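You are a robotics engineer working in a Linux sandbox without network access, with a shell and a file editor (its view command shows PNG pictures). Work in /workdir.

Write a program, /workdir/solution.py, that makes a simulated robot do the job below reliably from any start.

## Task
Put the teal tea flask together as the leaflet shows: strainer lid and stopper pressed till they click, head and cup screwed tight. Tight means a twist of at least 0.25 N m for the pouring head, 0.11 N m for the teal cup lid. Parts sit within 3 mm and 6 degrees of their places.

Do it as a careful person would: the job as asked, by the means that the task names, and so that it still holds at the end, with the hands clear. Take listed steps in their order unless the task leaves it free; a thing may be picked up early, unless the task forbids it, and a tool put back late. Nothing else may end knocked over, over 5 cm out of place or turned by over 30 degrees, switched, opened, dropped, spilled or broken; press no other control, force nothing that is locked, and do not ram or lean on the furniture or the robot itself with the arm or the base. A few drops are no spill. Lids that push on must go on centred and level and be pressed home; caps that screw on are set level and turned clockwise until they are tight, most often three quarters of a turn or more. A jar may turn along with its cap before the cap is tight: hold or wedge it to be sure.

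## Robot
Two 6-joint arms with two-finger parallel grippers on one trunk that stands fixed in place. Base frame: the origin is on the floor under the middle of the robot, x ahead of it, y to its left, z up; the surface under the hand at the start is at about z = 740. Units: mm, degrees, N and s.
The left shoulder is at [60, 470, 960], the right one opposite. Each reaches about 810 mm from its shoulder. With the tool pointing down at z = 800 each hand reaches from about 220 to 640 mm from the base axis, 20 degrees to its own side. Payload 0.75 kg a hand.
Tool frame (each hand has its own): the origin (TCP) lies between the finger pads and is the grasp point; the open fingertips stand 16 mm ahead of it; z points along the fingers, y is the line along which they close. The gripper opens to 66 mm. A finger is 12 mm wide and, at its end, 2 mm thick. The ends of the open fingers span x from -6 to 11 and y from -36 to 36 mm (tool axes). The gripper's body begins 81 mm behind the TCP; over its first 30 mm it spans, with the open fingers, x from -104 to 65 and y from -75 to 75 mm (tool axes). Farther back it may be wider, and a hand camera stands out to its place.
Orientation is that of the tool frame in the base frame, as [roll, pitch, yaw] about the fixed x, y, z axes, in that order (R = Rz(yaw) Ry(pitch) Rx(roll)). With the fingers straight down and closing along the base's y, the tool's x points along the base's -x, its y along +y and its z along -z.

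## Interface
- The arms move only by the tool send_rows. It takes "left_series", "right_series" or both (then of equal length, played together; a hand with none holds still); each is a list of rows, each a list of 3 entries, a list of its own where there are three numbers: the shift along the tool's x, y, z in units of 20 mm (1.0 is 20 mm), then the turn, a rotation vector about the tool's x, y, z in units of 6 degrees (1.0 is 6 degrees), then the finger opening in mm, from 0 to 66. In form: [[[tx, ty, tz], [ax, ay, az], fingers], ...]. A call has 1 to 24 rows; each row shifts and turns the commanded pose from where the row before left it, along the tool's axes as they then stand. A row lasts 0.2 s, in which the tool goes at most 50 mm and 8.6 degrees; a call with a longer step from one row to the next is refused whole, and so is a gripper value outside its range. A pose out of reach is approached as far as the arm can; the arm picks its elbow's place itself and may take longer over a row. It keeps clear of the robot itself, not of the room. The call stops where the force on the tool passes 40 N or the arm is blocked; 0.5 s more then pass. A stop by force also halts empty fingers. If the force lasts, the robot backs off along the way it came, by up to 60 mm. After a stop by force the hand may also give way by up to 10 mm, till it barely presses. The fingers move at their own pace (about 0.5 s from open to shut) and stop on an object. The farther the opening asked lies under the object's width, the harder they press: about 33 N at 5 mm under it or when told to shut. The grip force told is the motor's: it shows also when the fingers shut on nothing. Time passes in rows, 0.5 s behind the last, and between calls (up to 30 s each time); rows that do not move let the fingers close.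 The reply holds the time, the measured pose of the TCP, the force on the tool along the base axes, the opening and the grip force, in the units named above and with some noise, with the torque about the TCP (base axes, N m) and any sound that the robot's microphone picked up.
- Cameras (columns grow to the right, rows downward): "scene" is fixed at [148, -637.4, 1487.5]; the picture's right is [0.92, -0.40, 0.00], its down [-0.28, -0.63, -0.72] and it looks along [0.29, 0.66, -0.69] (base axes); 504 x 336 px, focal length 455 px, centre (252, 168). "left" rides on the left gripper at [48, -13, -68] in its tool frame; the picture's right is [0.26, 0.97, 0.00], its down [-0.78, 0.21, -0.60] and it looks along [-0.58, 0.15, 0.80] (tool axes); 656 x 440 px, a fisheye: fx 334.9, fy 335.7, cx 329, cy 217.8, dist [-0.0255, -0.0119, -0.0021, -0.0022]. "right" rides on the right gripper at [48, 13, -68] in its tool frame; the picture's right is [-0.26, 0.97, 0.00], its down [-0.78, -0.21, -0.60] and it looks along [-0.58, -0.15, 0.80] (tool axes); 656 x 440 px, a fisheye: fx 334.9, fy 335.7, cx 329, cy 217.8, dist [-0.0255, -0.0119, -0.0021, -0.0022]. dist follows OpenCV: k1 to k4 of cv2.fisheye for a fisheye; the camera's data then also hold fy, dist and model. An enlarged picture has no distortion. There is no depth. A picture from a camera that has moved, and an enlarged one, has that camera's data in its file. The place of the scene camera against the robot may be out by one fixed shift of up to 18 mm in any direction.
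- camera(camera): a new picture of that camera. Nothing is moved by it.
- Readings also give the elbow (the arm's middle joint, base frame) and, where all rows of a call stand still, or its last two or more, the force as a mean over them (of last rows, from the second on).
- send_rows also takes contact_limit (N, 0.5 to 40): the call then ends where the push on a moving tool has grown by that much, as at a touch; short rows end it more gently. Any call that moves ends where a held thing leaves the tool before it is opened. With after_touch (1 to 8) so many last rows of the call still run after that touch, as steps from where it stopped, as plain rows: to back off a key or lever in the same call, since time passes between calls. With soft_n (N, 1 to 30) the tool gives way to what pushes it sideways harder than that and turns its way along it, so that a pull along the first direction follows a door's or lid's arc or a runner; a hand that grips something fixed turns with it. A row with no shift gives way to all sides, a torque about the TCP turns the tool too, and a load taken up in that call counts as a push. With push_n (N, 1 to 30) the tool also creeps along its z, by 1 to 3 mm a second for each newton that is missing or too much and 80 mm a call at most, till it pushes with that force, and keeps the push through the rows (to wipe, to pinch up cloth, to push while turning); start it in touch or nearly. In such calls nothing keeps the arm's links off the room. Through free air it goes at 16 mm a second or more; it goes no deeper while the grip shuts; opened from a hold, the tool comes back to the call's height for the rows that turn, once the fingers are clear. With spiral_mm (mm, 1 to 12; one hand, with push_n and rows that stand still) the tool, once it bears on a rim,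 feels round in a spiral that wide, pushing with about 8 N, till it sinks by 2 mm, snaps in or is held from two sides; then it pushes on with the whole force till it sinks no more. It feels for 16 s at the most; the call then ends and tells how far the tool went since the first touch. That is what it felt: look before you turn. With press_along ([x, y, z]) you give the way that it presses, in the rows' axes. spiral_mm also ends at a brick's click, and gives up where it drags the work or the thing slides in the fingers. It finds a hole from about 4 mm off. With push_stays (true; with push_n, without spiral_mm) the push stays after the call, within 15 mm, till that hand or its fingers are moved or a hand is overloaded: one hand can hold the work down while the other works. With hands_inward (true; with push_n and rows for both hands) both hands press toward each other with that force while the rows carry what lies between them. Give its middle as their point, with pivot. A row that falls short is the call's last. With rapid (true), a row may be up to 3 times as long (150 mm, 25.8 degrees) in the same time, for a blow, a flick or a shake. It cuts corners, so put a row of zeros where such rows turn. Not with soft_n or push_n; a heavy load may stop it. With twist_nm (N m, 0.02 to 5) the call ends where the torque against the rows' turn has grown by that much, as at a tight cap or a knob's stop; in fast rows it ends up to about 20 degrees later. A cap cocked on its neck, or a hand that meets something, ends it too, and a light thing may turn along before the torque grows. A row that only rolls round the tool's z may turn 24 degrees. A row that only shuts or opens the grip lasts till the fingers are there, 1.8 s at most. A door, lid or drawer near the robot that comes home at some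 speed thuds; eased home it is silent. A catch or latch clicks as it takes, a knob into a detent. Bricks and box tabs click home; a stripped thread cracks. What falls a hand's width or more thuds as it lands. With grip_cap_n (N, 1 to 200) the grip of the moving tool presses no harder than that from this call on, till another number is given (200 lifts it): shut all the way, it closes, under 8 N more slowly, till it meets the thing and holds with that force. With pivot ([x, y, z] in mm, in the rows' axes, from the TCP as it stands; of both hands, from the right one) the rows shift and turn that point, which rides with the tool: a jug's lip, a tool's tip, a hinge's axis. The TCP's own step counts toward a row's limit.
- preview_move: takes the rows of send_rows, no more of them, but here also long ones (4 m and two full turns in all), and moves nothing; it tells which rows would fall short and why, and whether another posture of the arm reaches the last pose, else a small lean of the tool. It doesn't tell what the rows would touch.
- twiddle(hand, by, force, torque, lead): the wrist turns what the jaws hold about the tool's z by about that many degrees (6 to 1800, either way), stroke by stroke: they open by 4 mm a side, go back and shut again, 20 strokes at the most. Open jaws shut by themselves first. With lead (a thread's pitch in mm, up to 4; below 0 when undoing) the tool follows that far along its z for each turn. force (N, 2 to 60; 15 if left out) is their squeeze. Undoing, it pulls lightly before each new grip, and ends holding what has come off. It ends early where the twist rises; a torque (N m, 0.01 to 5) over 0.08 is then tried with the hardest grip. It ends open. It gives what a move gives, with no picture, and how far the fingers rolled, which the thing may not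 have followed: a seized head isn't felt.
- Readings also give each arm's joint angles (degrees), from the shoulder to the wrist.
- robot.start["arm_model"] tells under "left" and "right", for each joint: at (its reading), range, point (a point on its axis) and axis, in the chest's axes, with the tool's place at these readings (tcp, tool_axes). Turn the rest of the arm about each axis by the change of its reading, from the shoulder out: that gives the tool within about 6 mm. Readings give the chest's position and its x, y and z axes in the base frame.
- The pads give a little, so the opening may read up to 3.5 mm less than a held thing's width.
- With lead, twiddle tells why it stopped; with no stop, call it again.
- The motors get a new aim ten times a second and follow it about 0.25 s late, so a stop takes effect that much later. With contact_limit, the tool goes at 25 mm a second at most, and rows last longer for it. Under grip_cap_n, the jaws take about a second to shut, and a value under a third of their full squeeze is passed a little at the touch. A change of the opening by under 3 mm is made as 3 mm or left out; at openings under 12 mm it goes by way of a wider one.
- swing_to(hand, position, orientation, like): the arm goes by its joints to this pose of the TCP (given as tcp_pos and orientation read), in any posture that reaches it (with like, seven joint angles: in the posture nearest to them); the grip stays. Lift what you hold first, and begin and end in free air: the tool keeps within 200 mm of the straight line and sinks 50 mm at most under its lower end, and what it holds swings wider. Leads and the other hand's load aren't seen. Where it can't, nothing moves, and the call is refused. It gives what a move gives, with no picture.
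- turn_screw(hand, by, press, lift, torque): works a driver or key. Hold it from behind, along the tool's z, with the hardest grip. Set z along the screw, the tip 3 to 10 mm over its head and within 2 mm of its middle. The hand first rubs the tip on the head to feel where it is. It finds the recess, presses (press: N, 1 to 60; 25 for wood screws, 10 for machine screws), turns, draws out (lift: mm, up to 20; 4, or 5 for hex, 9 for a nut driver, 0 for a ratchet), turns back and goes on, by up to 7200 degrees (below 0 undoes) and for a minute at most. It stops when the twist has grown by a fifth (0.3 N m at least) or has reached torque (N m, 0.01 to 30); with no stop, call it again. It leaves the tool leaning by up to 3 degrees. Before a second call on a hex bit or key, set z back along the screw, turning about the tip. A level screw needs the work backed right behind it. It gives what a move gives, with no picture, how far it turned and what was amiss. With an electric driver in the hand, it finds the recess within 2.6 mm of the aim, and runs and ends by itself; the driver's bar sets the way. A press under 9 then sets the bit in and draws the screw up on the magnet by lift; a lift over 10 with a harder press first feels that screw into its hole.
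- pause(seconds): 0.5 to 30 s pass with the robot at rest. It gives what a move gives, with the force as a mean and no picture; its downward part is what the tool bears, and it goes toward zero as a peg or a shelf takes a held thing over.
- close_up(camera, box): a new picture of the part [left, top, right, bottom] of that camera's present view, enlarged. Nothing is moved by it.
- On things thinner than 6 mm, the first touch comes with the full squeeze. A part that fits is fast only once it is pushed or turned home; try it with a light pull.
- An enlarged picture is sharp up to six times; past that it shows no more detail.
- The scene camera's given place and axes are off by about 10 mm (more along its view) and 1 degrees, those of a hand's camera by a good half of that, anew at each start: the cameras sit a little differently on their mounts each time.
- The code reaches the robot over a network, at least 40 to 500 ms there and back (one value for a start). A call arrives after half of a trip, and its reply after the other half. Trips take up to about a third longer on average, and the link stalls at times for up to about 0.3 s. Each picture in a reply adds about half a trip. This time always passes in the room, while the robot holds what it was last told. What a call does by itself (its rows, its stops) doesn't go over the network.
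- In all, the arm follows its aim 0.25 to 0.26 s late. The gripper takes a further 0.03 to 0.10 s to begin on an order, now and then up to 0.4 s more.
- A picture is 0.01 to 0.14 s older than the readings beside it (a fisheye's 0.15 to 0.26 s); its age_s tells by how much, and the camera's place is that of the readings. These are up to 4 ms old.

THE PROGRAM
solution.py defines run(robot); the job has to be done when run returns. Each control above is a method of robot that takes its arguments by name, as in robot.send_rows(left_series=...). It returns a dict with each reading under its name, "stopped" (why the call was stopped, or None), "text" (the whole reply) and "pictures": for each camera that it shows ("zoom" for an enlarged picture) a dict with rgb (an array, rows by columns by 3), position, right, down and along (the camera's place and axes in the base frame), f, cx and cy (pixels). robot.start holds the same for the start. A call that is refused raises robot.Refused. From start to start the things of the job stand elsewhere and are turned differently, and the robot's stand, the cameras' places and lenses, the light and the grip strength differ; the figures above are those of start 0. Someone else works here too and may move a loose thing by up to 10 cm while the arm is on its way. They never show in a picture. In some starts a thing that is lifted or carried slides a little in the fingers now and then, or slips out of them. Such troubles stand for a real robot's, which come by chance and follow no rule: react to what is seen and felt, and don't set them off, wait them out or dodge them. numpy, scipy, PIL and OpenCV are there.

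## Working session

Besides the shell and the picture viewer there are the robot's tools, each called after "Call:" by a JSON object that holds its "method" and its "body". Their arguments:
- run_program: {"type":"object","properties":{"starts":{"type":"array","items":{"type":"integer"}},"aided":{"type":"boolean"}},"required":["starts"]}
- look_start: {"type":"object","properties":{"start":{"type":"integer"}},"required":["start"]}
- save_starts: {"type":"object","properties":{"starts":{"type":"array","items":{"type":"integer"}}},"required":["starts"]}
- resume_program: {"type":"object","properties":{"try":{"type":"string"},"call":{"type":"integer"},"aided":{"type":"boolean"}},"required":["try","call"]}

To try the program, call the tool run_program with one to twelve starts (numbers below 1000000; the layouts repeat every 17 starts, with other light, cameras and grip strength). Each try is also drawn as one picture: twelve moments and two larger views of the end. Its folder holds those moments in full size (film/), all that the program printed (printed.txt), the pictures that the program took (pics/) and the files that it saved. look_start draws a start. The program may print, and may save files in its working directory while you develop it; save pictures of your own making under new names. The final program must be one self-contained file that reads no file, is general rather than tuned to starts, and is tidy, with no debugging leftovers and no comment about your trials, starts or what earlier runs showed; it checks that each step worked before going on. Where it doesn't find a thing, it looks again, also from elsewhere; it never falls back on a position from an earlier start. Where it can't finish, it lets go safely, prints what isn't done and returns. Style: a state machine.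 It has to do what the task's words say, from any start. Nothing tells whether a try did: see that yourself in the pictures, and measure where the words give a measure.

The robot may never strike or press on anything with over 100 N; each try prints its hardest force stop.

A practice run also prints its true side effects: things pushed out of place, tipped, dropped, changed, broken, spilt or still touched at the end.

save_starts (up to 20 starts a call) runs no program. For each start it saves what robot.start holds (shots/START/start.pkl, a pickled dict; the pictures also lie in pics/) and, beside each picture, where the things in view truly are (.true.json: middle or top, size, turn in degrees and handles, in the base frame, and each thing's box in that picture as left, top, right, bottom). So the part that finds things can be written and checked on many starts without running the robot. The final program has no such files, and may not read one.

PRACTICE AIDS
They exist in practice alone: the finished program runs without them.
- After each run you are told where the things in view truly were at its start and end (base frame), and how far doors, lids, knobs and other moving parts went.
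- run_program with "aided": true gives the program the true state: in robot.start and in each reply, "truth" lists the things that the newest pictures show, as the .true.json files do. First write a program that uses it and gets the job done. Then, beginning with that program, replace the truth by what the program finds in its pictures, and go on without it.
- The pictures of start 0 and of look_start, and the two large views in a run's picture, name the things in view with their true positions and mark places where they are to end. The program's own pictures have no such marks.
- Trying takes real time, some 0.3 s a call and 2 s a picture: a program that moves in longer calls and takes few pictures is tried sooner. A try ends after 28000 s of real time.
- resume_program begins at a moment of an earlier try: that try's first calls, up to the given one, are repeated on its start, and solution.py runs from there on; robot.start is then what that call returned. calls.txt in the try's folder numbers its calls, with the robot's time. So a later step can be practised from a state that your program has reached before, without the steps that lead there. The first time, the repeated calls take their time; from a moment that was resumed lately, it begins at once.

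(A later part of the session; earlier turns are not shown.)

```bash
cd /workdir && cat src/a_base.py src/b_vision.py
```

```text
"""Puts the tea flask together with two arms, guided by the two hand cameras.

Units are mm, degrees and N. Positions are in the base frame unless named otherwise.
"""
from collections import namedtuple

import cv2
import numpy as np
from scipy.ndimage import gaussian_filter1d
from scipy.spatial import ConvexHull
from scipy.spatial.transform import Rotation

TABLE = 740.0
UP = np.array([0.0, 0.0, 1.0])
CIRCLE = np.array([[np.cos(a), np.sin(a), 0] for a in np.radians(np.arange(0, 360, 20))])


class Trouble(Exception):
    """A step has not worked; the state machine decides what comes next."""


# ---------------------------------------------------------------- kinematics

SIGN = {"left": 1, "right": -1}
SHOULDER = {side: np.array([60.0, 470.0 * sign, 960.0]) for side, sign in SIGN.items()}
FLANGE = np.array([[0.0, 0, 1], [0, 1, 0], [-1, 0, 0]])
JOINT_LOW = np.array([-170, -98, 22, -170, -100, -168])
JOINT_HIGH = np.array([170, 66, 165, 170, 120, 168])


def unit(v):
    return v / np.linalg.norm(v, axis=-1, keepdims=True)


def turn(vector):
    return Rotation.from_rotvec(vector).as_matrix()


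def spin(axis, degrees):
    """Rotation about the x (0), y (1) or z (2) axis."""
    c, s = np.cos(np.radians(degrees)), np.sin(np.radians(degrees))
    i, j = (axis + 1) % 3, (axis + 2) % 3
    matrix = np.eye(3)
    matrix[i, i], matrix[j, j], matrix[i, j], matrix[j, i] = c, c, -s, s
    return matrix


def heading(v):
    return np.degrees(np.arctan2(v[1], v[0]))


def wrap(degrees):
    return (degrees + 180) % 360 - 180


def tilt(axis):
    return np.degrees(np.arccos(np.clip(axis[2], -1, 1)))


def leaning(yaw, pitch):
    """Tool axes with the fingers down and then swung by pitch toward the heading yaw."""
    return spin(2, yaw) @ spin(1, -pitch) @ np.diag([-1.0, 1, -1])


def chain(side, q):
    """The TCP, the tool's axes, and a point and the axis of each joint."""
    shoulder = SHOULDER[side]
    waist = spin(2, q[0])
    upper = waist @ spin(1, q[1])
    fore = upper @ spin(1, q[2] - 90)
    rolled = fore @ spin(0, q[3])
    hand = rolled @ spin(1, q[4])
    elbow = shoulder + upper @ [60, 0, 300]
    wrist = elbow + 300 * fore[:, 0]
    points = np.array([shoulder, shoulder, elbow, wrist, wrist, wrist])
    axes = np.array([UP, waist[:, 1], waist[:, 1], fore[:, 0], rolled[:, 1], hand[:, 0]])
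    return wrist + 200 * hand[:, 0], hand @ spin(0, q[5]) @ FLANGE, points, axes


def forward(side, q):
    return chain(side, q)[:2]


def jacobian(side, q, point=None):
    """How a point that rides with the tool moves, in mm for each radian of the joints."""
    tcp, _, points, axes = chain(side, q)
    return np.cross(axes, (tcp if point is None else point) - points).T


def inverse(side, p, R):
    """Joint angles with the elbow up and the forearm rolled least, or None out of reach."""
    wrist = p - 200 * R[:, 2] - SHOULDER[side]
    out, distance, upper = np.hypot(*wrist[:2]), np.linalg.norm(wrist), np.hypot(60, 300)
    cosine = (upper ** 2 + distance ** 2 - 300 ** 2) / (2 * upper * distance)
    if abs(cosine) > 1:
        return None
    rise = np.arctan2(wrist[2], out) + np.arccos(cosine)
    q0, q1 = heading(wrist), np.degrees(np.arctan2(300, 60) - rise)
    q2 = 90 - q1 - heading([out - upper * np.cos(rise), wrist[2] - upper * np.sin(rise)])
    M = (spin(2, q0) @ spin(1, q1 + q2 - 90)).T @ R @ FLANGE.T
    q3, q4, q5 = heading([-M[2, 0], M[1, 0]]), tilt(M[::-1, 0]), heading([M[0, 2], M[0, 1]])
    if abs(q3) > 90:
        q3, q4, q5 = wrap(q3 + 180), -q4, wrap(q5 + 180)
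    return np.array([q0, q1, q2, q3, q4, q5])


def gravity_levers(side, q):
    """Level distance in metres by which the TCP overhangs each joint."""
    return -jacobian(side, q)[2] / 1000


# -------------------------------------------------------------------- shapes

class Shape:
    """A turned part: its outline as (radius, height) corners, and the corners that show as lines."""

    def __init__(self, outline, lines=()):
        self.outline = np.array(outline, float)
        self.lines = lines
        self.step = np.roll(self.outline, -1, 0) - self.outline
        self.normal = unit(np.c_[self.step[:, 1], -self.step[:, 0]])
        before = np.roll(self.step, 1, 0)
        self.convex = before[:, 0] * self.step[:, 1] - before[:, 1] * self.step[:, 0] > 1e-9
        self.radius, self.height = self.outline.max(0)

    def hides(self, eye, points):
        """Which of the points lie behind the shape as seen from the eye, all in the shape's frame."""
        length = np.linalg.norm(eye - points, axis=1, keepdims=True)
        ox, oy, oz = points.T[:, :, None]
        dx, dy, dz = ((eye - points) / length).T[:, :, None]
        faces = (self.outline[:, 0] > 0) | (self.step[:, 0] != 0)
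        (r0, z0), (dr, dh) = self.outline[faces].T, self.step[faces].T
        flat = np.abs(dh) < 1e-6
        with np.errstate(all="ignore"):
            t = (z0[flat] - oz) / dz
            hits = [(t, (np.hypot(ox + t * dx, oy + t * dy) - r0[flat]) / dr[flat])]
            slope = dr[~flat] / dh[~flat]
            radius = r0[~flat] + slope * (oz - z0[~flat])
            a = dx * dx + dy * dy - (slope * dz) ** 2
            b = ox * dx + oy * dy - radius * slope * dz
            root = np.sqrt(b * b - a * (ox * ox + oy * oy - radius * radius))
            for t in ((root - b) / a, (-root - b) / a):
                hits.append((t, (oz + t * dz - z0[~flat]) / dh[~flat]))
            return np.any([((t > 0.35) & (t < length) & (u > 0) & (u < 1)).any(1) for t, u in hits], 0)

    def edges(self, eye, gap, bevels):
        """Points and tangents of the lines at which the eye would see an edge, hidden or not."""
        away, facing = max(np.hypot(*eye[:2]), 1e-6), np.arctan2(eye[1], eye[0])
        points, tangents = [], []
        for i, (r, z) in enumerate(self.outline):
            before, after, step = self.normal[i - 1], self.normal[i], self.step[i]
            if r > 0 and (self.convex[i] or i in self.lines):
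                a = np.linspace(0, 2 * np.pi, int(2 * np.pi * r / gap) + 4, endpoint=False)
                sight = np.c_[away * np.cos(a - facing) - r, np.full(len(a), eye[2] - z)]
                first, second = sight @ before > 0, sight @ after > 0
                a = a[first | second if bevels or i in self.lines else first != second]
                points.append(np.c_[r * np.cos(a), r * np.sin(a), np.full(len(a), z)])
                tangents.append(np.c_[-np.sin(a), np.cos(a), 0 * a])
            if after[0] > 0.3 and np.hypot(*step) > 2.5:
                cosine = (r - after[1] * (eye[2] - z) / after[0]) / away
                count = int(np.hypot(*step) / gap) + 1
                line = self.outline[i] + ((np.arange(count) + 0.5) / count)[:, None] * step
                for a in facing + np.arccos(cosine) * np.array([1, -1]) if abs(cosine) < 1 else ():
                    outward = np.array([np.cos(a), np.sin(a)])
                    points.append(np.c_[line[:, :1] * outward, line[:, 1]])
                    tangents.append(np.tile(unit(np.r_[step[0] * outward, step[1]]), (count, 1)))
        return np.vstack(points), np.vstack(tangents)


class Stack:
    """Shapes on one axis, each at its height, that count as one shape."""

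    def __init__(self, members):
        self.members = members
        self.radius = max(shape.radius for shape, _ in members)
        self.height = max(shape.height + height for shape, height in members)

    def hides(self, eye, points):
        return np.any([shape.hides(eye - height * UP, points - height * UP) for shape, height in self.members], 0)

    def edges(self, eye, gap, bevels):
        found = [(*shape.edges(eye - height * UP, gap, bevels), height) for shape, height in self.members]
        return np.vstack([points + height * UP for points, _, height in found]), np.vstack([f[1] for f in found])


def tube(outer, inner, height, bevel, lines=()):
    return Shape([(inner + bevel, 0), (outer - bevel, 0), (outer, bevel), (outer, height - bevel),
                  (outer - bevel, height), (inner + bevel, height), (inner, height - bevel),
                  (inner, bevel)], lines)


SHAPES = {
    "flask body": Shape([(0, 0), (28.2, 0), (29, 0.8), (29, 9.2), (28.2, 10), (26, 10), (26, 98.6), (24.6, 100),
                         (21.5, 100), (21.5, 122.9), (20.4, 124), (18.9, 124), (18, 123.1), (18, 10), (0, 10)],
                        (5, 8, 12)),
    "grip sleeve": tube(29.5, 26.5, 50, 0.85, (3, 6)),
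    "orange seal": tube(26, 22, 4, 0.5),
    "carry ring": tube(27.5, 22, 6, 0.65),
    "leaf basket": Shape([(0, 0), (16, 0), (16.7, 0.7), (16.7, 50), (19.8, 50), (20.5, 50.7), (20.5, 59.3),
                          (19.8, 60), (15.4, 60), (14.6, 59.2), (14.6, 3), (0, 3)], (9,)),
    "strainer lid": Shape([(0, 0), (13.3, 0), (14.15, 0.85), (14.15, 5.7), (19.65, 5.7), (20.5, 6.55),
                           (20.5, 8.35), (19.65, 9.2), (6.43, 9.2), (6.43, 20.1), (5.6, 20.95), (0, 20.95)],
                          (8,)),
    "pouring head": Shape([(0, 0), (27.5, 0), (28.7, 1.2), (28.7, 15.85), (27.5, 17.0), (24.65, 17.0),
                           (24.65, 47.2), (23.45, 48.4), (11.85, 48.4), (10.8, 47.35), (10.8, 10), (0, 10)],
                          (9,)),
    "red stopper": Shape([(0, 0), (9.3, 0), (10.1, 0.8), (10.1, 6.6), (14.2, 6.6), (15.0, 7.45),
                          (15.0, 17.5), (14.2, 18.3), (0, 18.3)]),
    "cup lid": Shape([(0, 0), (28.5, 0), (29.0, 0.5), (29.0, 4.6), (29.0, 48.65), (26.8, 50.85), (0, 50.85)],
                     (3,)),
}


class Solid:
    """A shape at a place: the middle of its underside, and its axis."""

    def __init__(self, shape, foot, axis=UP):
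        self.shape, self.foot, self.axis = shape, np.array(foot, float), unit(np.array(axis, float))
        across = unit(np.cross(self.axis, [1, 0, 0] if abs(self.axis[0]) < 0.8 else [0, 1, 0]))
        self.frame = np.c_[across, np.cross(self.axis, across), self.axis]
        self.middle = self.at(shape.height / 2)
        self.score = 0.0

    def at(self, height):
        return self.foot + self.axis * height

    def carried(self, p, R):
        """The same solid after the frame in which it is given has gone to p, R."""
        return Solid(self.shape, p + R @ self.foot, R @ self.axis)

    def within(self, p, R):
        return self.carried(-R.T @ p, R.T)

    def moved(self, shift, lean=(0, 0)):
        axis = turn(self.frame[:, :2] @ lean) @ self.axis
        return Solid(self.shape, self.middle + shift - axis * self.shape.height / 2, axis)

    def hides(self, eye, points):
        return self.shape.hides((eye - self.foot) @ self.frame, (points - self.foot) @ self.frame)

    def contour(self, eye, gap=1.5, bevels=False):
        """Points and tangents of the edges that the eye sees."""
        eye = (eye - self.foot) @ self.frame
        points, tangents = self.shape.edges(eye, gap, bevels)
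        shown = ~self.shape.hides(eye, points)
        return points[shown] @ self.frame.T + self.foot, tangents[shown] @ self.frame.T


class Block:
    """A convex body that may stand in the way of a look."""

    def __init__(self, corners):
        self.planes = ConvexHull(corners).equations

    def hides(self, eye, points):
        start = points @ self.planes[:, :3].T + self.planes[:, 3]
        change = self.planes[:, :3] @ eye + self.planes[:, 3] - start
        with np.errstate(all="ignore"):
            t = -start / change
        enter = np.where(change < 0, t, 0).max(1).clip(0)
        return enter < np.where(change > 0, t, 1).min(1).clip(None, 1)


# -------------------------------------------------------------------- vision

MAP_BORDER = 200


class View:
    """A picture with its camera's place and axes, and the bodies that may hide things in it."""

    def __init__(self, picture, eye, axes, screens=()):
        self.picture, self.eye, self.axes, self.screens = picture, eye, axes, list(screens)
        self.f, self.maps = picture["f"], {}
        self.image = cv2.GaussianBlur(16 * np.sqrt(picture["rgb"].astype(np.float32) + 6), (0, 0), 0.8)

    def project(self, points):
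        x, y, z = ((np.atleast_2d(points) - self.eye) @ self.axes.T).T
        lens = self.picture
        if "dist" in lens:
            r = np.hypot(x, y) + 1e-9
            angle = np.arctan2(r, z)
            scale = angle * np.polyval([*lens["dist"][::-1], 1], angle ** 2) / r
        else:
            scale = 1 / np.maximum(z, 1)
        return np.c_[lens["cx"] + self.f * scale * x, lens["cy"] + lens.get("fy", self.f) * scale * y] - 0.5

    def inside(self, pixels, margin=4):
        size = np.array(self.image.shape[1::-1])
        return ((pixels > margin) & (pixels < size - 1 - margin)).all(-1)

    def shows(self, points):
        shown = self.inside(self.project(points))
        for screen in self.screens:
            shown &= ~screen.hides(self.eye, points)
        return shown

    def sample(self, pixels, image=None):
        pixels = pixels.astype(np.float32)
        return cv2.remap(self.image if image is None else image, pixels[..., 0], pixels[..., 1],
                         cv2.INTER_LINEAR, borderMode=cv2.BORDER_REPLICATE)

    def trace(self, points, tangents):
        """Pixels of edge points, and the directions along and across the edge there."""
        pixels = self.project(points)
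        along = unit(self.project(points + 0.05 * tangents) - pixels)
        return pixels, along, np.c_[along[:, 1], -along[:, 0]]

    def edges(self, points, tangents, motions, reach):
        """Picture edges across each point: their offsets, their weights, and how motions shift the point."""
        pixels, along, across = self.trace(points, tangents)
        offsets = np.arange(-reach - 2, reach + 2.1, 0.5)
        grid = pixels[:, None] + offsets[None, :, None] * across[:, None]
        profile = sum(self.sample(grid + k * along[:, None]) for k in (-3, -1.5, 0, 1.5, 3)) / 5
        slope = 2 * np.linalg.norm(gaussian_filter1d(profile, 1.2, axis=1, order=1), axis=2)
        left, mid, right = slope[:, 3:-5], slope[:, 4:-4], slope[:, 5:-3]
        peak = (mid > left) & (mid >= right) & (mid > 1.5)
        places = offsets[4:-4] + peak * 0.25 * (left - right) / np.minimum(left - 2 * mid + right, -1e-6)
        rates = [((self.project(points + 1e-3 * m) - pixels) * across).sum(1) * 1e3 for m in motions]
        return places, peak * mid / (mid + 6), np.array(rates).T

    def edge_maps(self, shrink):
        """For twelve directions, how clearly an edge lies across that direction at each pixel."""
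        if shrink not in self.maps:
            small = cv2.resize(self.image, None, fx=1 / shrink, fy=1 / shrink, interpolation=cv2.INTER_AREA)
            gx, gy = cv2.Sobel(small, cv2.CV_32F, 1, 0) / 8, cv2.Sobel(small, cv2.CV_32F, 0, 1) / 8
            size = np.sqrt((gx * gx + gy * gy).sum(2)) + 1e-3
            shares = [np.linalg.norm(gx * np.cos(a) + gy * np.sin(a), axis=2) / size
                      for a in np.arange(12, dtype=np.float32) * np.pi / 12]
            self.maps[shrink] = [np.pad(cv2.GaussianBlur(s ** 6 * size / (size + 4), (0, 0), 0.8), MAP_BORDER)
                                 for s in shares]
        return self.maps[shrink]

    def colours(self, points):
        """Redness, blueness and brightness at these points, as logarithms."""
        red, green, blue = 2 * np.log(self.sample(self.project(points)[None])[0].T)
        return np.c_[red - green, blue - green, green]


def snap(places, weights, rates, width, prior, offset):
    """The small motion that lays model edges on picture edges, and the share of points that then fit."""
    motion = np.zeros(rates.shape[1])
    for _ in range(5):
        near = weights * np.exp(-0.5 * ((places - (rates @ motion)[:, None]) / width) ** 2)
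        total = near.sum(1)
        trust = total / (total + 0.15) * near.max(1)
        pulled = rates.T * trust / (10 * width ** 2)
        motion = np.linalg.solve(pulled @ rates + np.diag(prior),
                                 pulled @ ((near * places).sum(1) / (total + 1e-9)) - prior * offset)
    near = weights * np.exp(-0.5 * (places - (rates @ motion)[:, None]) ** 2)
    return motion, (near.max(1) > 0.2).mean()


def visible_contour(view, solid, gap=1.5, bevels=False):
    points, tangents = solid.contour(view.eye, gap, bevels)
    shown = view.shows(points)
    return points[shown], tangents[shown]


def search(view, solid, span, depth=0.075):
    """Slides the solid across the picture by up to span, and nearer or farther, to where it matches best."""
    points, tangents = visible_contour(view, solid, 2.5)
    if len(points) < 12:
        return solid.moved(np.zeros(3))
    pixels, _, across = view.trace(points, tangents)
    bins = np.round(np.arctan2(across[:, 1], across[:, 0]) / np.pi * 12).astype(int) % 12
    centre = view.project(solid.middle)[0]
    rates = (view.project(solid.middle + 0.1 * np.eye(3)) - centre).T * 10
    sharpness = np.linalg.norm(rates, 2)
    shrink = int(np.clip(0.7 * sharpness, 1, 4))
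    maps, reach = view.edge_maps(shrink), min(int(span * sharpness / shrink) + 1, MAP_BORDER - 60)
    best = (-1, 1, np.zeros(2))
    for scale in np.arange(1 - depth, 1.001 + depth, 0.025):
        cells = np.round((centre + (pixels - centre) * scale + 0.5) / shrink - 0.5).astype(int) + MAP_BORDER
        total = sum(maps[k][y - reach:y + reach + 1, x - reach:x + reach + 1] for (x, y), k in zip(cells, bins))
        if total.max() > best[0]:
            best = (total.max(), scale, np.array(np.unravel_index(total.argmax(), total.shape))[::-1] - reach)
    match, scale, shift = best
    ray = solid.middle - view.eye
    found = solid.moved((ray + np.linalg.pinv(rates, 1e-3) @ shift * shrink) / scale - ray)
    found.score = match / len(points)
    return found


def fit(view, solid, slack=6.0):
    """Lays the solid's edges on the picture's; slack is how far its axis may be off, in degrees."""
    first_axis, score = solid.axis, 0.0
    prior = np.r_[0.01, 0.01, 0.01, np.full(2, np.radians(slack) ** -2)]
    for reach, width in ((14, 6), (10, 4), (8, 2.5), (5, 1.5), (4, 1), (3, 0.7))[2 * ("dist" in view.picture):]:
        points, tangents = visible_contour(view, solid)
        if len(points) < 20:
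            score = 0.0
            break
        motions = [*np.eye(3), *(np.cross(solid.frame[:, k], points - solid.middle) for k in (0, 1))]
        offset = np.r_[0, 0, 0, np.cross(first_axis, solid.axis) @ solid.frame[:, :2]]
        motion, score = snap(*view.edges(points, tangents, motions, reach), width, prior, offset)
        solid = solid.moved(motion[:3], motion[3:])
    solid.score = score
    return solid
```

```bash
cd /workdir && cat src/c_arm.py src/d_bench.py
```

```text
# ---------------------------------------------------------------------- arms

OPEN = 66.0
TIPS = np.array([3.3, 0.0, 16.0])       # the point between the fingertips, in the tool frame
STIFFNESS = np.array([100.0, 280, 230, 80, 100, 10])    # N m for each radian
CAMERA_PLACE = {side: np.array([47.5, -12.5 * sign, -67.25]) for side, sign in SIGN.items()}
CAMERA_AXES = {side: Rotation.from_matrix([[0.2567 * sign, 0.9665, 0], [-0.7751, 0.206 * sign, -0.5973],
                                           [-0.5773, 0.1531 * sign, 0.802]]).as_matrix()
               for side, sign in SIGN.items()}
# One finger, y counted from its gripping face: the corners of its tip, then points farther back.
FINGER = np.array([[8.0, 0, 15.95], [8.45, 1.85, 15.7], [-1.4, -0.1, 15.7], [-21.3, 5.55, -40],
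                   [17.8, 22.3, -30], [17.1, 5.0, -30], [-1.4, 1.85, 15.7], [-21.3, 26, -40]])
FINGER_ROOT = np.array([[x, y, z] for x, z in ((17, -30), (34, -48), (34, -75), (-32, -75), (-21, -40))
                        for y in (8, 33)], float)


def finger_points(points, which, opening):
    return (points + [0, opening / 2, 0]) * [1, which, 1]


def finger_edges(opening):
    """Points on the outlines of both fingers, with tangents that have the finger on one side."""
    points, tangents = [], []
    for which in (-1, 1):
        corners = finger_points(FINGER, which, opening)
        for a, b, first, last, count, way in ((0, 2, 0.1, 0.9, 14, 1), (2, 3, 0.02, 0.8, 30, 1),
                                              (1, 4, 0.03, 0.8, 26, -1)):
            line = corners[b] - corners[a]
            points.append(corners[a] + np.linspace(first, last, count)[:, None] * line)
            tangents.append(np.tile(unit(line) * way * which, (count, 1)))
    return np.vstack(points), np.vstack(tangents)


def lag(side, q, ways):
    """By how much the joints stay off their aims after moving the given ways (-1, 0 or 1)."""
    lever = gravity_levers(side, q)
    sag = np.array([0, 0.08 + 2.9 * lever[1], 0.25, 0, 0.05 + 1.7 * lever[4], 0])
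    friction = np.array([0.12, 0.42 + 1.3 * lever[1], 0.3, 0.18, 0.2, 0.2])
    return sag - friction * ways


class Arm:
    """One arm with its camera. Poses are true ones: the readings less the errors learnt so far."""

    def __init__(self, robot, side):
        self.robot, self.side = robot, side
        self.errors = np.zeros(11)      # six joint offsets, three sags, two leans of the tool
        self.mount = np.zeros(6)        # how the camera sits off its given place
        self.grip, self.ways = OPEN, np.zeros(6)
        self.lens = robot.start["pictures"][side]
        self.read(robot.start)
        self.aim = self.q.copy()

    def read(self, reply):
        q = np.delete(reply[self.side + "_joint angles"], 2) * self.mirror()
        rates = np.radians(jacobian(self.side, q))
        miss = reply[self.side + "_tcp_pos"] - forward(self.side, q)[0]
        self.q = q + rates.T @ np.linalg.solve(rates @ rates.T + 4 * np.eye(3), miss)
        self.width = reply[self.side + "_gripper_width"]
        self.force = np.array(reply.get(self.side + "_mean force", reply[self.side + "_contact_force"]))
        self.torque = np.array(reply[self.side + "_torque"])
        self.reply = reply

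    def mirror(self):
        return np.array([-SIGN[self.side], 1, 1, -SIGN[self.side], 1, -SIGN[self.side]])

    def offsets(self, q):
        offsets = self.errors[:6].copy()
        offsets[[1, 2, 4]] += self.errors[6:9] * gravity_levers(self.side, q)[[1, 2, 4]]
        return offsets

    def pose(self, q=None):
        q = self.q if q is None else q
        p, R = forward(self.side, q + self.offsets(q))
        return p, R @ turn(np.radians([*self.errors[9:], 0]))

    def solve(self, p, R):
        """The joint readings at which the tool truly has this pose, or None."""
        q = inverse(self.side, p, R @ turn(-np.radians([*self.errors[9:], 0])))
        if q is None:
            return None
        q = q - self.offsets(q)
        return q if ((q > JOINT_LOW) & (q < JOINT_HIGH)).all() else None

    def joints_for(self, p, R):
        q = self.solve(p, R)
        if q is None:
            raise Trouble(f"a pose is out of the {self.side} arm's reach")
        return q

    # moving

    def send(self, aims, rest=0, **options):
        """Plays joint aims as rows, then rests for so many rows."""
        rows = []
        for aim in aims:
            (p0, R0), (p1, R1) = forward(self.side, self.aim), forward(self.side, aim)
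            angle = Rotation.from_matrix(R0.T @ R1).magnitude()
            count = int(max(np.linalg.norm(p1 - p0) / 40, np.degrees(angle) / 7.5)) + 1
            for between in np.linspace(self.aim, aim, count + 1)[1:]:
                p1, R1 = forward(self.side, between)
                roll = Rotation.from_matrix(R0.T @ R1).as_rotvec(degrees=True)
                rows.append([(R0.T @ (p1 - p0) / 20).tolist(), (roll / 6).tolist(), self.grip])
                p0, R0 = p1, R1
            self.aim = np.array(aim)
        rows += [[[0, 0, 0], [0, 0, 0], self.grip]] * rest
        for first in range(0, len(rows), 24):
            self.read(self.robot.send_rows(**{self.side + "_series": rows[first:first + 24]}, **options))
            if self.reply["stopped"]:
                log("   STOP", self.side, self.reply["stopped"], self.force)  #D
                self.aim, self.ways = self.q.copy(), np.zeros(6)
                return False
        return True

    def swing(self, q):
        """Goes through free air by the joints; this also makes the aim known again after a stop."""
        self.ways = np.sign(q - self.q) * (np.abs(q - self.q) > 0.5)
        aim = q - lag(self.side, q, self.ways)
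        p, R = forward(self.side, aim)
        try:
            self.read(self.robot.swing_to(
                hand=self.side, position=p.tolist(), like=np.insert(aim * self.mirror(), 2, 0).tolist(),
                orientation=Rotation.from_matrix(R).as_euler("xyz", degrees=True).tolist()))
        except self.robot.Refused as refusal:
            raise Trouble(f"the {self.side} arm refused a move: {refusal}") from None
        self.aim = aim
        if self.reply["stopped"]:
            self.aim = self.q.copy()
            raise Trouble(f"the {self.side} arm was stopped on its way")

    def glide(self, p, R=None, step=12.0, rest=2, **options):
        """Goes in a straight line; each joint's aim leads by that joint's friction."""
        p0, R0 = self.pose()
        roll = Rotation.from_matrix(R0.T @ (R0 if R is None else R)).as_rotvec()
        count = int(max(np.linalg.norm(p - p0) / step, np.degrees(np.linalg.norm(roll)) / 6)) + 1
        path = np.array([self.q] + [self.joints_for(p0 + (p - p0) * u, R0 @ turn(roll * u))
                                    for u in np.linspace(0, 1, count + 1)[1:]])
        ways = np.clip(np.diff(path, axis=0) * count / 0.4, -1, 1)
        aims = [q - lag(self.side, q, w) for q, w in zip(path, [ways[0], *ways])]
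        self.ways = ways[-1]
        return self.send(aims, rest, **options)

    def settle(self, p, R, point, across, along):
        """Nudges the lighter joints till a point that rides with the tool is where this pose has it."""
        weights = 1 / np.array([across / 2, across / 2, along, 0.4, 0.4, 2]) ** 2
        stiffness = 1 / np.array([0.2, 1e-3, 0.5, 0.3, 0.5, 1e-3]) ** 2
        for attempt in range(9):
            now_p, now_R = self.pose()
            miss = np.r_[p + R @ point - now_p - now_R @ point, Rotation.from_matrix(R @ now_R.T).as_rotvec(degrees=True)]
            log("      settle", miss)  #D
            if max(np.hypot(*miss[:2]) / across, abs(miss[2]) / along) < 1 + 0.12 * attempt:
                return
            rates = np.vstack([np.radians(jacobian(self.side, self.q, now_p + now_R @ point)), chain(self.side, self.q)[3].T])
            step = np.linalg.solve(rates.T * weights @ rates + np.diag(stiffness), rates.T * weights @ miss)
            ways = np.where(np.abs(step) > 0.03, np.sign(step), self.ways)
            turnabout = lag(self.side, self.q, ways) - lag(self.side, self.q, self.ways)
            self.ways = ways
            self.send([self.aim + 0.8 * step - 0.5 * turnabout], 5)

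    def pressing(self, force, point):
        """How far the aims must lead for a point of the tool to press straight down with this force."""
        p, R = self.pose()
        return np.degrees(-force * jacobian(self.side, self.q, p + R @ point)[2] / 1000 / STIFFNESS)

    def set_grip(self, opening, force=200):
        self.grip = float(opening)
        self.send([], 1, grip_cap_n=force)

    # looking

    def view(self, picture, screens=()):
        """Gives a picture of this arm's camera its true place, with the fingers as screens."""
        given_R = np.array([picture["right"], picture["down"], picture["along"]]).T @ CAMERA_AXES[self.side]
        given_R = Rotation.from_matrix(given_R).as_matrix()
        (read_p, read_R), (true_p, true_R) = forward(self.side, self.q), self.pose()
        fix = true_R @ read_R.T
        p = true_p + fix @ (picture["position"] - given_R @ CAMERA_PLACE[self.side] - read_p)
        view = self.view_from(p, fix @ given_R, picture, screens)
        view.arm, view.q = self, self.q.copy()
        view.screens += [Block(finger_points(piece, which, self.width) @ view.R.T + p)
                         for piece in (FINGER, FINGER_ROOT) for which in (-1, 1)]
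        return view

    def view_from(self, p, R, picture, screens=()):
        view = View(picture, p + R @ (CAMERA_PLACE[self.side] + self.mount[:3]),
                    CAMERA_AXES[self.side] @ turn(self.mount[3:]).T @ R.T, screens)
        view.p, view.R = p, R
        return view

    def overview(self):
        return self.view(self.robot.camera(camera=self.side)["pictures"][self.side])

    def look(self, solids, margin, screens=()):
        """An enlarged picture of the solids with so much room round them."""
        wide = self.view_from(*self.pose(), self.lens)
        pixels = wide.project(np.vstack([s.at(z) + (s.shape.radius + margin) * CIRCLE for s in solids
                                         for z in (-margin / 2, s.shape.height + margin / 2)]))
        size = np.array(wide.image.shape[1::-1])
        low = np.clip(pixels.min(0), [50, 0], size - [110, 60])
        high = np.clip(pixels.max(0), low + 60, size - [50, 0])
        box = [int(v) for v in (*low, *high)]
        return self.view(self.robot.close_up(camera=self.side, box=box)["pictures"]["zoom"], screens)

    def find_fingertips(self, pictures):
        """Learns how the camera sits on its mount from pictures of the fingers at known openings."""
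        self.mount = np.zeros(6)
        steps = np.arange(-22.5, 23, 1.5)
        shifts = np.stack(np.meshgrid(steps, steps, steps), -1).reshape(-1, 3)
        votes = 0
        for picture, opening in pictures:
            view, (points, tangents) = self.view_from(np.zeros(3), np.eye(3), picture), finger_edges(opening)
            grey = cv2.GaussianBlur(np.log(picture["rgb"].sum(2, dtype=np.float32) + 30), (0, 0), view.f / 130)
            slope = np.dstack([cv2.Sobel(grey, cv2.CV_32F, *d) for d in ((1, 0), (0, 1))]) * view.f / 1040
            for point, tangent in zip(points[::2], tangents[::2]):
                pixels, _, across = view.trace(point - shifts, tangent)
                inside = view.inside(pixels)
                found = slope[tuple((pixels * inside[:, None]).round().astype(int).T[::-1])]
                size = np.linalg.norm(found, axis=1) + 1e-6
                votes = votes + inside * (-(found * across).sum(1) / size).clip(0) ** 8 * size / (size + 0.1)
        self.mount[:3] = shifts[votes.argmax()]
        prior = 1 / np.array([8, 8, 8, 0.008, 0.008, 0.008]) ** 2
        for reach, width in ((10, 4), (6, 2), (4, 1), (3, 0.7)):
            found = []
            for picture, opening in pictures:
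                view, (points, tangents) = self.view_from(np.zeros(3), np.eye(3), picture), finger_edges(opening)
                shown = view.shows(points)
                motions = [*-np.eye(3), *(np.cross(points[shown] - view.eye, axis) for axis in np.eye(3))]
                found.append(view.edges(points[shown], tangents[shown], motions, reach))
            motion, score = snap(*(np.vstack(part) for part in zip(*found)), width, prior, self.mount)
            self.mount += motion
        return score



# ------------------------------------------------------- what stands where

REST_TOP = TABLE + 12
ERROR_SIZES = np.array([1.2, 0.8, 0.8, 3.0, 1.5, 4.0, 0.8, 0.8, 1.5, 0.6, 0.6])


class Mark:
    """A part that stands upright and untouched on a level of known height."""

    def __init__(self, shape, foot, level):
        self.solid = Solid(shape, [foot[0], foot[1], level])


class Sighting:
    """A solid as an arm's camera saw it; it is kept in the tool frame, so it follows the calibration."""

    def __init__(self, view, solid):
        self.arm, self.q, self.score = view.arm, view.q, solid.score
        self.seen, self.enlarged = solid.within(*self.arm.pose(self.q)), "dist" not in view.picture

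    def foot_on(self, level):
        """Where the solid stands if it stands on this level."""
        p, R = self.arm.pose(self.q)
        eye = p + R @ (CAMERA_PLACE[self.arm.side] + self.arm.mount[:3])
        ray, half = p + R @ self.seen.middle - eye, self.seen.shape.height / 2
        return eye + ray * (level + half - eye[2]) / ray[2] - half * UP

    def terms(self, mark):
        """The miss against a mark in units of doubt, and how the arm's errors and the mark's place change it."""
        arm, q, sagging = self.arm, self.q, [1, 2, 4]
        p, R = arm.pose(q)
        solid = self.seen.carried(p, R)
        _, _, points, axes = chain(arm.side, q + arm.offsets(q))
        points = np.vstack([points, points[sagging], p, p])
        axes = np.radians(np.vstack([axes, axes[sagging] * gravity_levers(arm.side, q)[sagging, None], R.T[:2]]))
        ray = solid.middle - p - R @ CAMERA_PLACE[arm.side]
        along, far = np.outer(unit(ray), unit(ray)), np.linalg.norm(ray)
        depth_doubt, lean_doubt = (0.004, 1) if self.enlarged else (0.025, 6)
        weight = (np.eye(3) - along) / (0.4 + 0.0015 * far) + along / (0.4 + depth_doubt * far)
        upright = np.eye(3)[:2] / np.radians((0.3 + 20 / solid.shape.height) * lean_doubt)
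        miss = np.r_[weight @ (solid.middle - mark.solid.middle), upright @ solid.axis]
        rates = np.vstack([weight @ np.cross(axes, solid.middle - points).T, upright @ np.cross(axes, solid.axis).T])
        return miss, rates, np.vstack([-weight[:, :2], np.zeros((2, 2))])


def calibrate(arms, pairs, tolerances=(3, 3)):
    """Finds the errors of both arms' readings, and the marks' places, from pairs of sighting and mark."""
    marks = list(dict.fromkeys(mark for _, mark in pairs))
    prior = np.r_[np.tile(ERROR_SIZES ** -2.0, 2), np.full(2 * len(marks), 1e-6)]
    for tolerance in tolerances:
        normal = np.diag(prior)
        pull = prior * np.concatenate([*(arm.errors for arm in arms), np.zeros(2 * len(marks))])
        for sighting, mark in pairs:
            miss, by_errors, by_place = sighting.terms(mark)
            rates = np.zeros((5, len(prior)))
            first, spot = 11 * arms.index(sighting.arm), 22 + 2 * marks.index(mark)
            rates[:, first:first + 11], rates[:, spot:spot + 2] = by_errors, by_place
            trust = 1 / (1 + miss @ miss / tolerance ** 2)
            normal += trust * rates.T @ rates
            pull += trust * rates.T @ miss
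        step = -np.linalg.solve(normal, pull)
        for arm, change in zip(arms, step[:22].reshape(2, 11)):
            arm.errors += change
        for mark, shift in zip(marks, step[22:].reshape(-1, 2)):
            mark.solid = mark.solid.moved(np.r_[shift, 0])


# For each part a circle on its surface (radius, height), and its colour there against the table's.
PAINT = {"flask body": ((26, 90), (-0.7, 0.17, -0.57)), "grip sleeve": ((28, 50), (-0.05, 0.06, 0.1)),
         "orange seal": ((24, 4), (0.44, -0.39, -0.37)), "carry ring": ((24.7, 6), (-0.1, 0.22, -0.78)),
         "leaf basket": ((17.5, 60), (-0.15, 0.24, -0.1)), "strainer lid": ((14, 9.2), (-0.13, 0.23, -0.1)),
         "pouring head": ((17.5, 48.4), (-0.15, 0.26, -0.94)), "red stopper": ((8, 18.3), (1.03, 0.19, -1.1)),
         "cup lid": ((16, 50.85), (-1.0, 0.24, -0.25))}
FIELD = np.array([[x, y, TABLE] for x in range(225, 740, 45) for y in range(-495, 500, 45)])


def colour_miss(colours, name):
    """How far colours, taken against the table's, lie from this part's; up to 3 is usual."""
    usual = PAINT[name][1]
    return np.linalg.norm((colours - usual) / [0.04 + 0.2 * abs(usual[0]), 0.04 + 0.15 * abs(usual[1]), 0.25], axis=-1)


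def detect(view, name, level):
    """Upright solids in a whole picture that have this part's shape and colour, the best first."""
    shape, (radius, height) = SHAPES[name], PAINT[name][0]
    near = FIELD[view.inside(view.project(FIELD), -20) & (np.linalg.norm(FIELD - view.eye, axis=1) < 540)]
    table_colour = np.median(view.colours(near[view.shows(near) & (near[:, 0] < 620)]), 0)
    patch = np.array([[x, y, level - TABLE + height] for x in range(-39, 40, 3) for y in range(-39, 40, 3)])
    rough = [search(view, Solid(shape, [*spot[:2], level]), 30, 0.025) for spot in near
             if (colour_miss(view.colours(spot + patch) - table_colour, name) < 2.5).sum() > 10]

    def likeness(solid):
        points = solid.at(height) + radius * CIRCLE
        points = points[view.shows(points) & ~solid.hides(view.eye, points)]
        if len(points) < 3 or abs(solid.foot[2] - level) > 55:
            return 0
        miss = colour_miss(np.median(view.colours(points), 0) - table_colour, name)
        return solid.score * view.shows(solid.contour(view.eye, 3)[0]).mean() * np.exp(-(miss / 4) ** 4)

    found = [fit(view, search(view, solid, 12, 0.05), 1.5) for solid in sorted(rough, key=likeness)[-4:]]
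    for solid in found:
        solid.score = likeness(solid)
    return sorted((solid for solid in found if solid.score > 0.6), key=lambda solid: -solid.score)


def agree(detections, levels, reach):
    """For each part, the place on which most views agree within reach, and their sightings of it."""
    groups = []
    for name, views in detections.items():
        feet = {sighting: sighting.foot_on(levels[name]) for sightings in views for sighting in sightings}
        for foot in feet.values():
            near = [[s for s in sightings if np.linalg.norm(feet[s] - foot) < reach] for sightings in views]
            group = [sightings[0] for sightings in near if sightings]
            groups.append((sum((s.score - 0.55) ** 2 for s in group), name, np.median([feet[s] for s in group], 0), group))
    chosen = {}
    for support, name, foot, group in sorted(groups, key=lambda g: -g[0]):
        if name not in chosen and support > 0.05 and all(np.linalg.norm(foot - f) > 35 for f, _ in chosen.values()):
            chosen[name] = foot, group
    return chosen
```

```bash
cd /workdir && cat src/e_plan.py src/f_job.py
```

```text
# ------------------------------------------------------------------ planning

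# tips: height of the fingertips on the part; width: what they grip there, with so many newtons;
# entry and seat: heights of its underside over the table where it meets the flask and where it belongs.
Part = namedtuple("Part", "tips width grip entry seat fastening")
FLASK = "flask body"
PARTS = {FLASK: Part(109, 42.6, 25, 0, 0, None),
         "grip sleeve": Part(38, 59, 8, 100, 10, None),
         "orange seal": Part(-1, 52, 0, 124, 100, None),
         "carry ring": Part(0, 55, 10, 124, 104, None),
         "leaf basket": Part(53, 41, 10, 124, 74, None),
         "strainer lid": Part(12, 12.9, 20, 134, 128.3, "click"),
         "pouring head": Part(34, 49.3, 20, 134, 110, "screw"),
         "red stopper": Part(10, 30, 20, 158.4, 151.8, "click"),
         "cup lid": Part(37, 58, 15, 158.4, 127, "screw")}
PITCHES = (0, 9, 18, 27, 36)
STANDOFF = 65.0
HAND = np.array([[x, y, z] for x in np.linspace(-104, 65, 6) for y in np.linspace(-75, 75, 5) for z in (-81, -125)]
                + [[x, y, -58] for x in (30, 66) for y in (-36, 0, 36)])


def hand_points(p, R):
    fingers = [finger_points(np.vstack([FINGER, FINGER_ROOT, (FINGER + FINGER[1]) / 2]), which, OPEN) for which in (-1, 1)]
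    return np.vstack([HAND, *fingers]) @ R.T + p


def clearance(points, posts):
    """The least gap between points and upright posts given as rows of x, y, radius and top."""
    beside = np.linalg.norm(points[:, None, :2] - posts[:, :2], axis=2) - posts[:, 2]
    return np.maximum(beside, points[:, 2:] - posts[:, 3]).min(initial=1e3)


def room_behind(points, solid):
    """The gap to where the leaflet may lean, at the far side of the table."""
    foot_line = max(590, solid.foot[0] + solid.shape.radius + 15)
    return (foot_line + 0.364 * (points[:, 2] - TABLE) - points[:, 0]).min()


def outward(arm, place, pitch):
    """The tool's axes for working at a place with the wrist unrolled."""
    return leaning(heading(place - SHOULDER[arm.side]), pitch)


def serves(arm, station, pitch, height):
    """Whether the fingertips reach this height over the station, and some way round it."""
    R = outward(arm, station, pitch)
    return arm.solve(station + height * UP + 8 * unit(-R[:, 0] * [1, 1, 0]) - R @ TIPS, R) is not None


def choose_station(arms, flask, posts):
    """A free place for the flask that one hand reaches upright and the other with a lean."""
    best = (-np.inf, None)
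    for place in [flask, *(np.array([x, y, TABLE]) for x in range(270, 480, 10) for y in range(-170, 171, 10))]:
        near, far = sorted(np.linalg.norm((place - SHOULDER[arm.side])[:2]) for arm in arms)
        if near < 550 and far < 635:
            room = clearance(place[None], posts)
            score = min(room, 70) + 0.3 * min(room, 130) - 0.15 * max(far - 545, 0) + 12 * (place is flask)
            best = max(best, (score, place), key=lambda b: b[0])
    return best[1]


def choose_grip(arms, name, solid, posts, station, avoid=None):
    """The arm, tool axes and pitch with which a part is best taken; the fingers don't close along avoid."""
    part, best = PARTS[name], (-np.inf,)
    for arm in arms:
        for pitch in PITCHES:
            if not serves(arm, station, pitch, max(part.entry, SHAPES[FLASK].height * (name != FLASK)) + part.tips + 35):
                continue
            for yaw in range(0, 360, 10):
                R = leaning(yaw, pitch)
                p = solid.at(part.tips) - R @ TIPS
                path = [p, p - STANDOFF / 2 * R[:, 2], p - STANDOFF * R[:, 2], p + 70 * UP]
                joints = [arm.solve(spot, R) for spot in path]
                if any(q is None for q in joints) or (avoid is not None and abs(R[:, 1] @ avoid) > 0.45):
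                    continue
                points = np.vstack([hand_points(spot, R) for spot in path])
                room = min(clearance(points, posts), room_behind(points, solid) + 10)
                _, _, elbow, roll, _, spin_angle = np.abs(joints).max(0)
                score = (min(room, 22) + min(room, 8) - 0.25 * pitch - 0.04 * spin_angle - 0.1 * roll
                         - 0.6 * max(36 - np.min(joints, 0)[2], 0))
                best = max(best, (score, room, arm, R, pitch), key=lambda b: b[0])
    if len(best) == 1 or best[1] < 0:
        raise Trouble(f"no hand has room to take the {name}")
    log("   grip", name, best[2].side, "room %.0f yaw %.0f pitch %d" % (best[1], heading(-best[3][:, 0]), best[4]))  #D
    return best[2:]


# ----------------------------------------------------------------------- job

RINGS = ("orange seal", "carry ring")
SQUASH = 1.5
# Poses of the left hand from which the table is searched: x, y, z, yaw and pitch.
LOOKOUTS = [(400, 420, 1060, -90, -12), (400, 170, 1050, -110, 0), (350, 210, 1050, 70, 0), (290, 200, 1050, -15, -12),
            (490, 340, 1040, 0, -10), (450, 130, 1040, -160, 0), (330, 20, 1020, -60, 0)]


class Job:
    def __init__(self, robot):
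        self.robot = robot
        self.arms = [Arm(robot, side) for side in SIGN]
        self.marks, self.pairs, self.done = {}, [], []
        self.levels = {name: REST_TOP if name in RINGS else TABLE for name in PARTS}
        self.station, self.rest, self.rest_axis = None, np.zeros((0, 4)), None

    # what is known

    def stack(self, extra=()):
        return Stack([(SHAPES[name], PARTS[name].seat) for name in dict.fromkeys([FLASK, *self.done, *extra])])

    def flask(self, extra=()):
        return Solid(self.stack(extra), self.marks[FLASK].solid.foot)

    def standing(self, without=()):
        return [self.flask() if name == FLASK else mark.solid for name, mark in self.marks.items() if name not in without]

    def posts(self, without):
        posts = [[*s.foot[:2], s.shape.radius, s.foot[2] + s.shape.height] for s in self.standing([without])]
        return np.vstack([np.reshape(posts, (-1, 4)), self.rest[:0] if without in RINGS else self.rest])

    def note(self, name, view, solid):
        """Takes a sighting of a standing part into the calibration."""
        sighting = Sighting(view, solid)
        foot = sighting.foot_on(self.levels[name])
        if name not in self.marks or np.linalg.norm(foot - self.marks[name].solid.foot) > 6:
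            self.marks[name] = Mark(solid.shape, foot, self.levels[name])
        self.pairs.append((sighting, self.marks[name]))
        calibrate(self.arms, self.pairs)
        log("   note", name, "score %.2f" % solid.score, sighting.terms(self.marks[name])[0], solid.foot, tilt(solid.axis))  #D
        return sighting.seen.carried(*view.arm.pose(view.q))

    # getting about

    def park(self, arm):
        arm.swing(arm.joints_for(np.array([290, 430 * SIGN[arm.side], 1030.0]), leaning(0, 0)))

    def over(self, arm, p, R, height):
        """A reachable place at this height over p, drawn toward the shoulder as far as needed."""
        inward = unit((SHOULDER[arm.side] - p) * [1, 1, 0])
        for pull in range(0, 150, 10):
            place = np.r_[p[:2], max(p[2], height)] + pull * inward
            if arm.solve(place - 8 * inward, R) is not None:
                return place
        raise Trouble(f"the {arm.side} arm can't rise there")

    def rise(self, arm, height):
        p, R = arm.pose()
        if p[2] < height - 5:
            arm.glide(self.over(arm, p, R, height), R, step=25)

    def travel(self, arm, p, R, hanging=20.0):
        """Goes to a pose over the top of everything; hanging is how far the load reaches below the TCP."""
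        height = TABLE + self.stack().height + 30 + hanging
        self.rise(arm, height)
        high = self.over(arm, p, R, height)
        arm.swing(arm.joints_for(high, R))
        if np.linalg.norm(high - p) > 3:
            arm.glide(p, R, step=20)
        arm.send([], 2)

    # steps

    def prepare(self):
        for arm in self.arms:
            self.park(arm)
            pictures = []
            for opening in (30, OPEN):
                arm.set_grip(opening)
                pictures.append((self.robot.close_up(camera=arm.side, box=[160, 90, 500, 330])["pictures"]["zoom"], arm.width))
            if arm.find_fingertips(pictures) < 0.7:
                raise Trouble(f"the {arm.side} camera doesn't show the fingertips clearly")

    def survey(self):
        detections = {name: [] for name in PARTS}
        for lookouts in (LOOKOUTS[:4], LOOKOUTS[4:]):
            for arm in self.arms:
                sign = SIGN[arm.side]
                for x, y, z, yaw, pitch in lookouts:
                    arm.swing(arm.joints_for(np.array([x, y * sign, z], float), leaning(yaw * sign, pitch)))
                    arm.send([], 2)
                    view = arm.overview()
                    keep(self, view, None)  #D
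                    for name, views in detections.items():
                        views.append([Sighting(view, solid) for solid in detect(view, name, self.levels[name])])
                self.park(arm)
            for reach in (70, 25, 8):
                chosen = agree(detections, self.levels, reach)
                self.marks = {name: Mark(SHAPES[name], foot, self.levels[name]) for name, (foot, _) in chosen.items()}
                self.pairs = [(sighting, self.marks[name]) for name, (_, group) in chosen.items() for sighting in group]
                calibrate(self.arms, self.pairs, (30, 10, 5, 3, 3))
            log("survey", {k: (len(g), f.round()) for k, (f, g) in chosen.items()})  #D
            if len(chosen) == len(PARTS):
                break
        seal, ring = (self.marks[name].solid.foot for name in RINGS)
        self.rest_axis = unit(ring - seal)
        self.rest = np.array([[*(seal + self.rest_axis * d)[:2], 21, REST_TOP + 6] for d in range(-15, 135, 20)])
        self.station = choose_station(self.arms, self.marks[FLASK].solid.foot, self.posts(FLASK))
        log("station", self.station, [arm.errors for arm in self.arms])  #D

    def measure(self, arm, solid, span, slack, screens=()):
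        view = arm.look([solid], span + 4, screens)
        found = fit(view, search(view, solid, span), slack)
        shot(view, [found], "%.2f" % found.score)  #D
        keep(self, view, found)  #D
        return view, found

    def take(self, name):
        part, solid = PARTS[name], self.marks[name].solid
        arm, R, pitch = choose_grip(self.arms, name, solid, self.posts(name), self.station, self.rest_axis if name in RINGS else None)
        self.arm, self.pitch = arm, pitch
        self.travel(arm, solid.at(part.tips) - R @ TIPS - STANDOFF * R[:, 2], R)
        view, found = self.measure(arm, solid, 12, 1.0, self.standing([name]))
        found = self.note(name, view, found)
        p = found.at(part.tips) - R @ TIPS
        arm.glide(p - 22 * R[:, 2], R)
        arm.settle(p - 22 * R[:, 2], R, TIPS, 1.5, 3)
        arm.glide(p, R, step=6, rest=3)
        arm.settle(p, R, TIPS, 1.5, 1.2)
        held = found.within(*arm.pose())
        arm.set_grip(*((0, part.grip) if part.grip else (part.width - SQUASH,)))
        log("   gripped", arm.width, arm.reply[arm.side + "_grasp_force"], held.foot, held.axis)  #D
        arm.glide(p + 70 * UP, R, step=12)
        self.held = held.moved([0, -held.middle[1], 0])
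        del self.marks[name]

    def measure_held(self):
        view, found = self.measure(self.arm, self.held.carried(*self.arm.pose()), 5, 3.0)
        self.held = found.within(view.p, view.R)
        log("   held %.2f" % found.score, self.held.foot, self.held.axis, self.arm.width)  #D

    def pose_for(self, foot):
        """The tool's pose that has the held part upright with its underside here."""
        R = outward(self.arm, self.station, self.pitch)
        R = turn(np.cross(R @ self.held.axis, UP)) @ R
        return foot - R @ self.held.foot, R

    def put(self, name):
        arm, part = self.arm, PARTS[name]
        if name == FLASK:
            base = self.station
            self.travel(arm, *self.pose_for(base + 70 * UP), hanging=40)
            self.measure_held()
        else:
            flask = self.flask()
            p, R = self.pose_for(flask.at(flask.shape.height + 25))
            self.travel(arm, p + 65 * R[:, 1] * SIGN[arm.side] - (part.tips + 25) * R[:, 2] * [1, 1, 0], R, hanging=part.tips + 16)
            self.measure_held()
            view, found = self.measure(arm, flask, 6, 0.5, [self.held.carried(*arm.pose())])
            log("   flask", found.foot, found.axis, found.score)  #D
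            base = found.at(part.entry) - part.entry * UP
            arm.glide(*self.pose_for(base + (flask.shape.height + 22) * UP))
        p, R = self.pose_for(base + (part.entry + 4) * UP)
        arm.glide(p, R, step=8, rest=3)
        arm.settle(p, R, self.held.foot, 0.45, 2)
        peek(self, name + " hover")  #D
        stops = {"orange seal": [120], "pouring head": [126, 116], "cup lid": [150, 133]}.get(name, {max(part.entry - 6, part.seat), part.seat})
        for height in sorted(stops, reverse=True):
            p, R = self.pose_for(base + height * UP)
            before = arm.force
            arm.glide(p, R, step=4, rest=3)
            now = self.held.carried(*arm.pose())
            log("   lowered", height, now.foot - base - height * UP, tilt(now.axis), arm.force - before, arm.width, sounds(arm))  #D
            peek(self, name + " %.0f" % height)  #D
        if name == FLASK:
            self.marks[FLASK] = Mark(SHAPES[FLASK], base, TABLE)

    def release(self, name):
        arm = self.arm
        arm.set_grip(OPEN)
        p, R = arm.pose()
        self.done.append(name)
        arm.glide(np.r_[p[:2], max(TABLE + self.stack().height + 35, p[2] + 25)], R, step=15)
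        peek(self, name + " released")  #D

    def click(self, name):
        arm = self.arm
        start = arm.aim.copy()
        for force in (6, 12, 18, 24, 30, 36):
            ok = arm.send([start + arm.pressing(force, self.held.foot)], 2)
            now = self.held.carried(*arm.pose())
            log("   press", force, now.foot - self.marks[FLASK].solid.foot, tilt(now.axis), arm.force, arm.width, sounds(arm))  #D
            if sounds(arm) or not ok:
                log(arm.reply["text"], list(arm.reply))  #D
                break
        peek(self, name + " pressed")  #D
        arm.send([start], 2)

    def hold(self, arm):
        flask = self.flask()
        R = outward(arm, flask.foot, 85)
        p = flask.at(78) + 4 * R[:, 2] - R @ TIPS
        self.rise(arm, 990)
        arm.swing(arm.joints_for(p - 110 * R[:, 2] + 90 * UP, R))
        arm.glide(p - 75 * R[:, 2], R, rest=4)
        view, found = self.measure(arm, flask, 8, 1.0)
        log("   holder sees", found.foot - flask.foot, found.axis, found.score)  #D
        p = found.at(78) + 4 * R[:, 2] - R @ TIPS
        arm.glide(p, R, step=10, rest=3)
        arm.settle(p, R, TIPS, 1.2, 3)
        arm.set_grip(0)
        log("   holding", arm.width, arm.force, arm.q)  #D

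    def screw(self, name, torque):
        flask, part = self.flask(), PARTS[name]
        arm, holder = sorted(self.arms, key=lambda a: np.linalg.norm(flask.foot - SHOULDER[a.side]))
        for a in self.arms:
            self.rise(a, 990)
            self.park(a)
        self.hold(holder)
        R = outward(arm, flask.foot, 0)
        cap = Solid(SHAPES[name], flask.at(part.seat + 3))
        centre = np.array([0.7, 0, 16])
        self.travel(arm, cap.at(part.tips) - R @ centre - 50 * R[:, 2], R)
        view, found = self.measure(arm, cap, 8, 1.5)
        log("   cap", found.foot - flask.foot, found.axis, found.score)  #D
        p = found.at(part.tips) - R @ centre
        arm.glide(p, R, step=8, rest=3)
        arm.settle(p, R, centre, 0.6, 2)
        for _ in range(3):
            before = arm.pose()[0]
            arm.read(self.robot.twiddle(hand=arm.side, by=540, force=20, torque=torque, lead=3))
            log(arm.reply["text"], arm.pose()[0] - before)  #D
            shot(holder.look([Solid(SHAPES[name], flask.at(part.seat - 5))], 25), [], "twiddled")  #D
            if arm.reply["stopped"]:
                break
        arm.swing(arm.q)
        arm.set_grip(OPEN)
        self.rise(arm, 1000)
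        self.park(arm)
        holder.set_grip(OPEN)
        p, R = holder.pose()
        holder.glide(p - 75 * R[:, 2], R, rest=4)
        view, found = self.measure(holder, flask, 8, 1.0)
        holder.glide(p - 110 * R[:, 2] + 90 * UP, R, step=25)
        self.park(holder)
```

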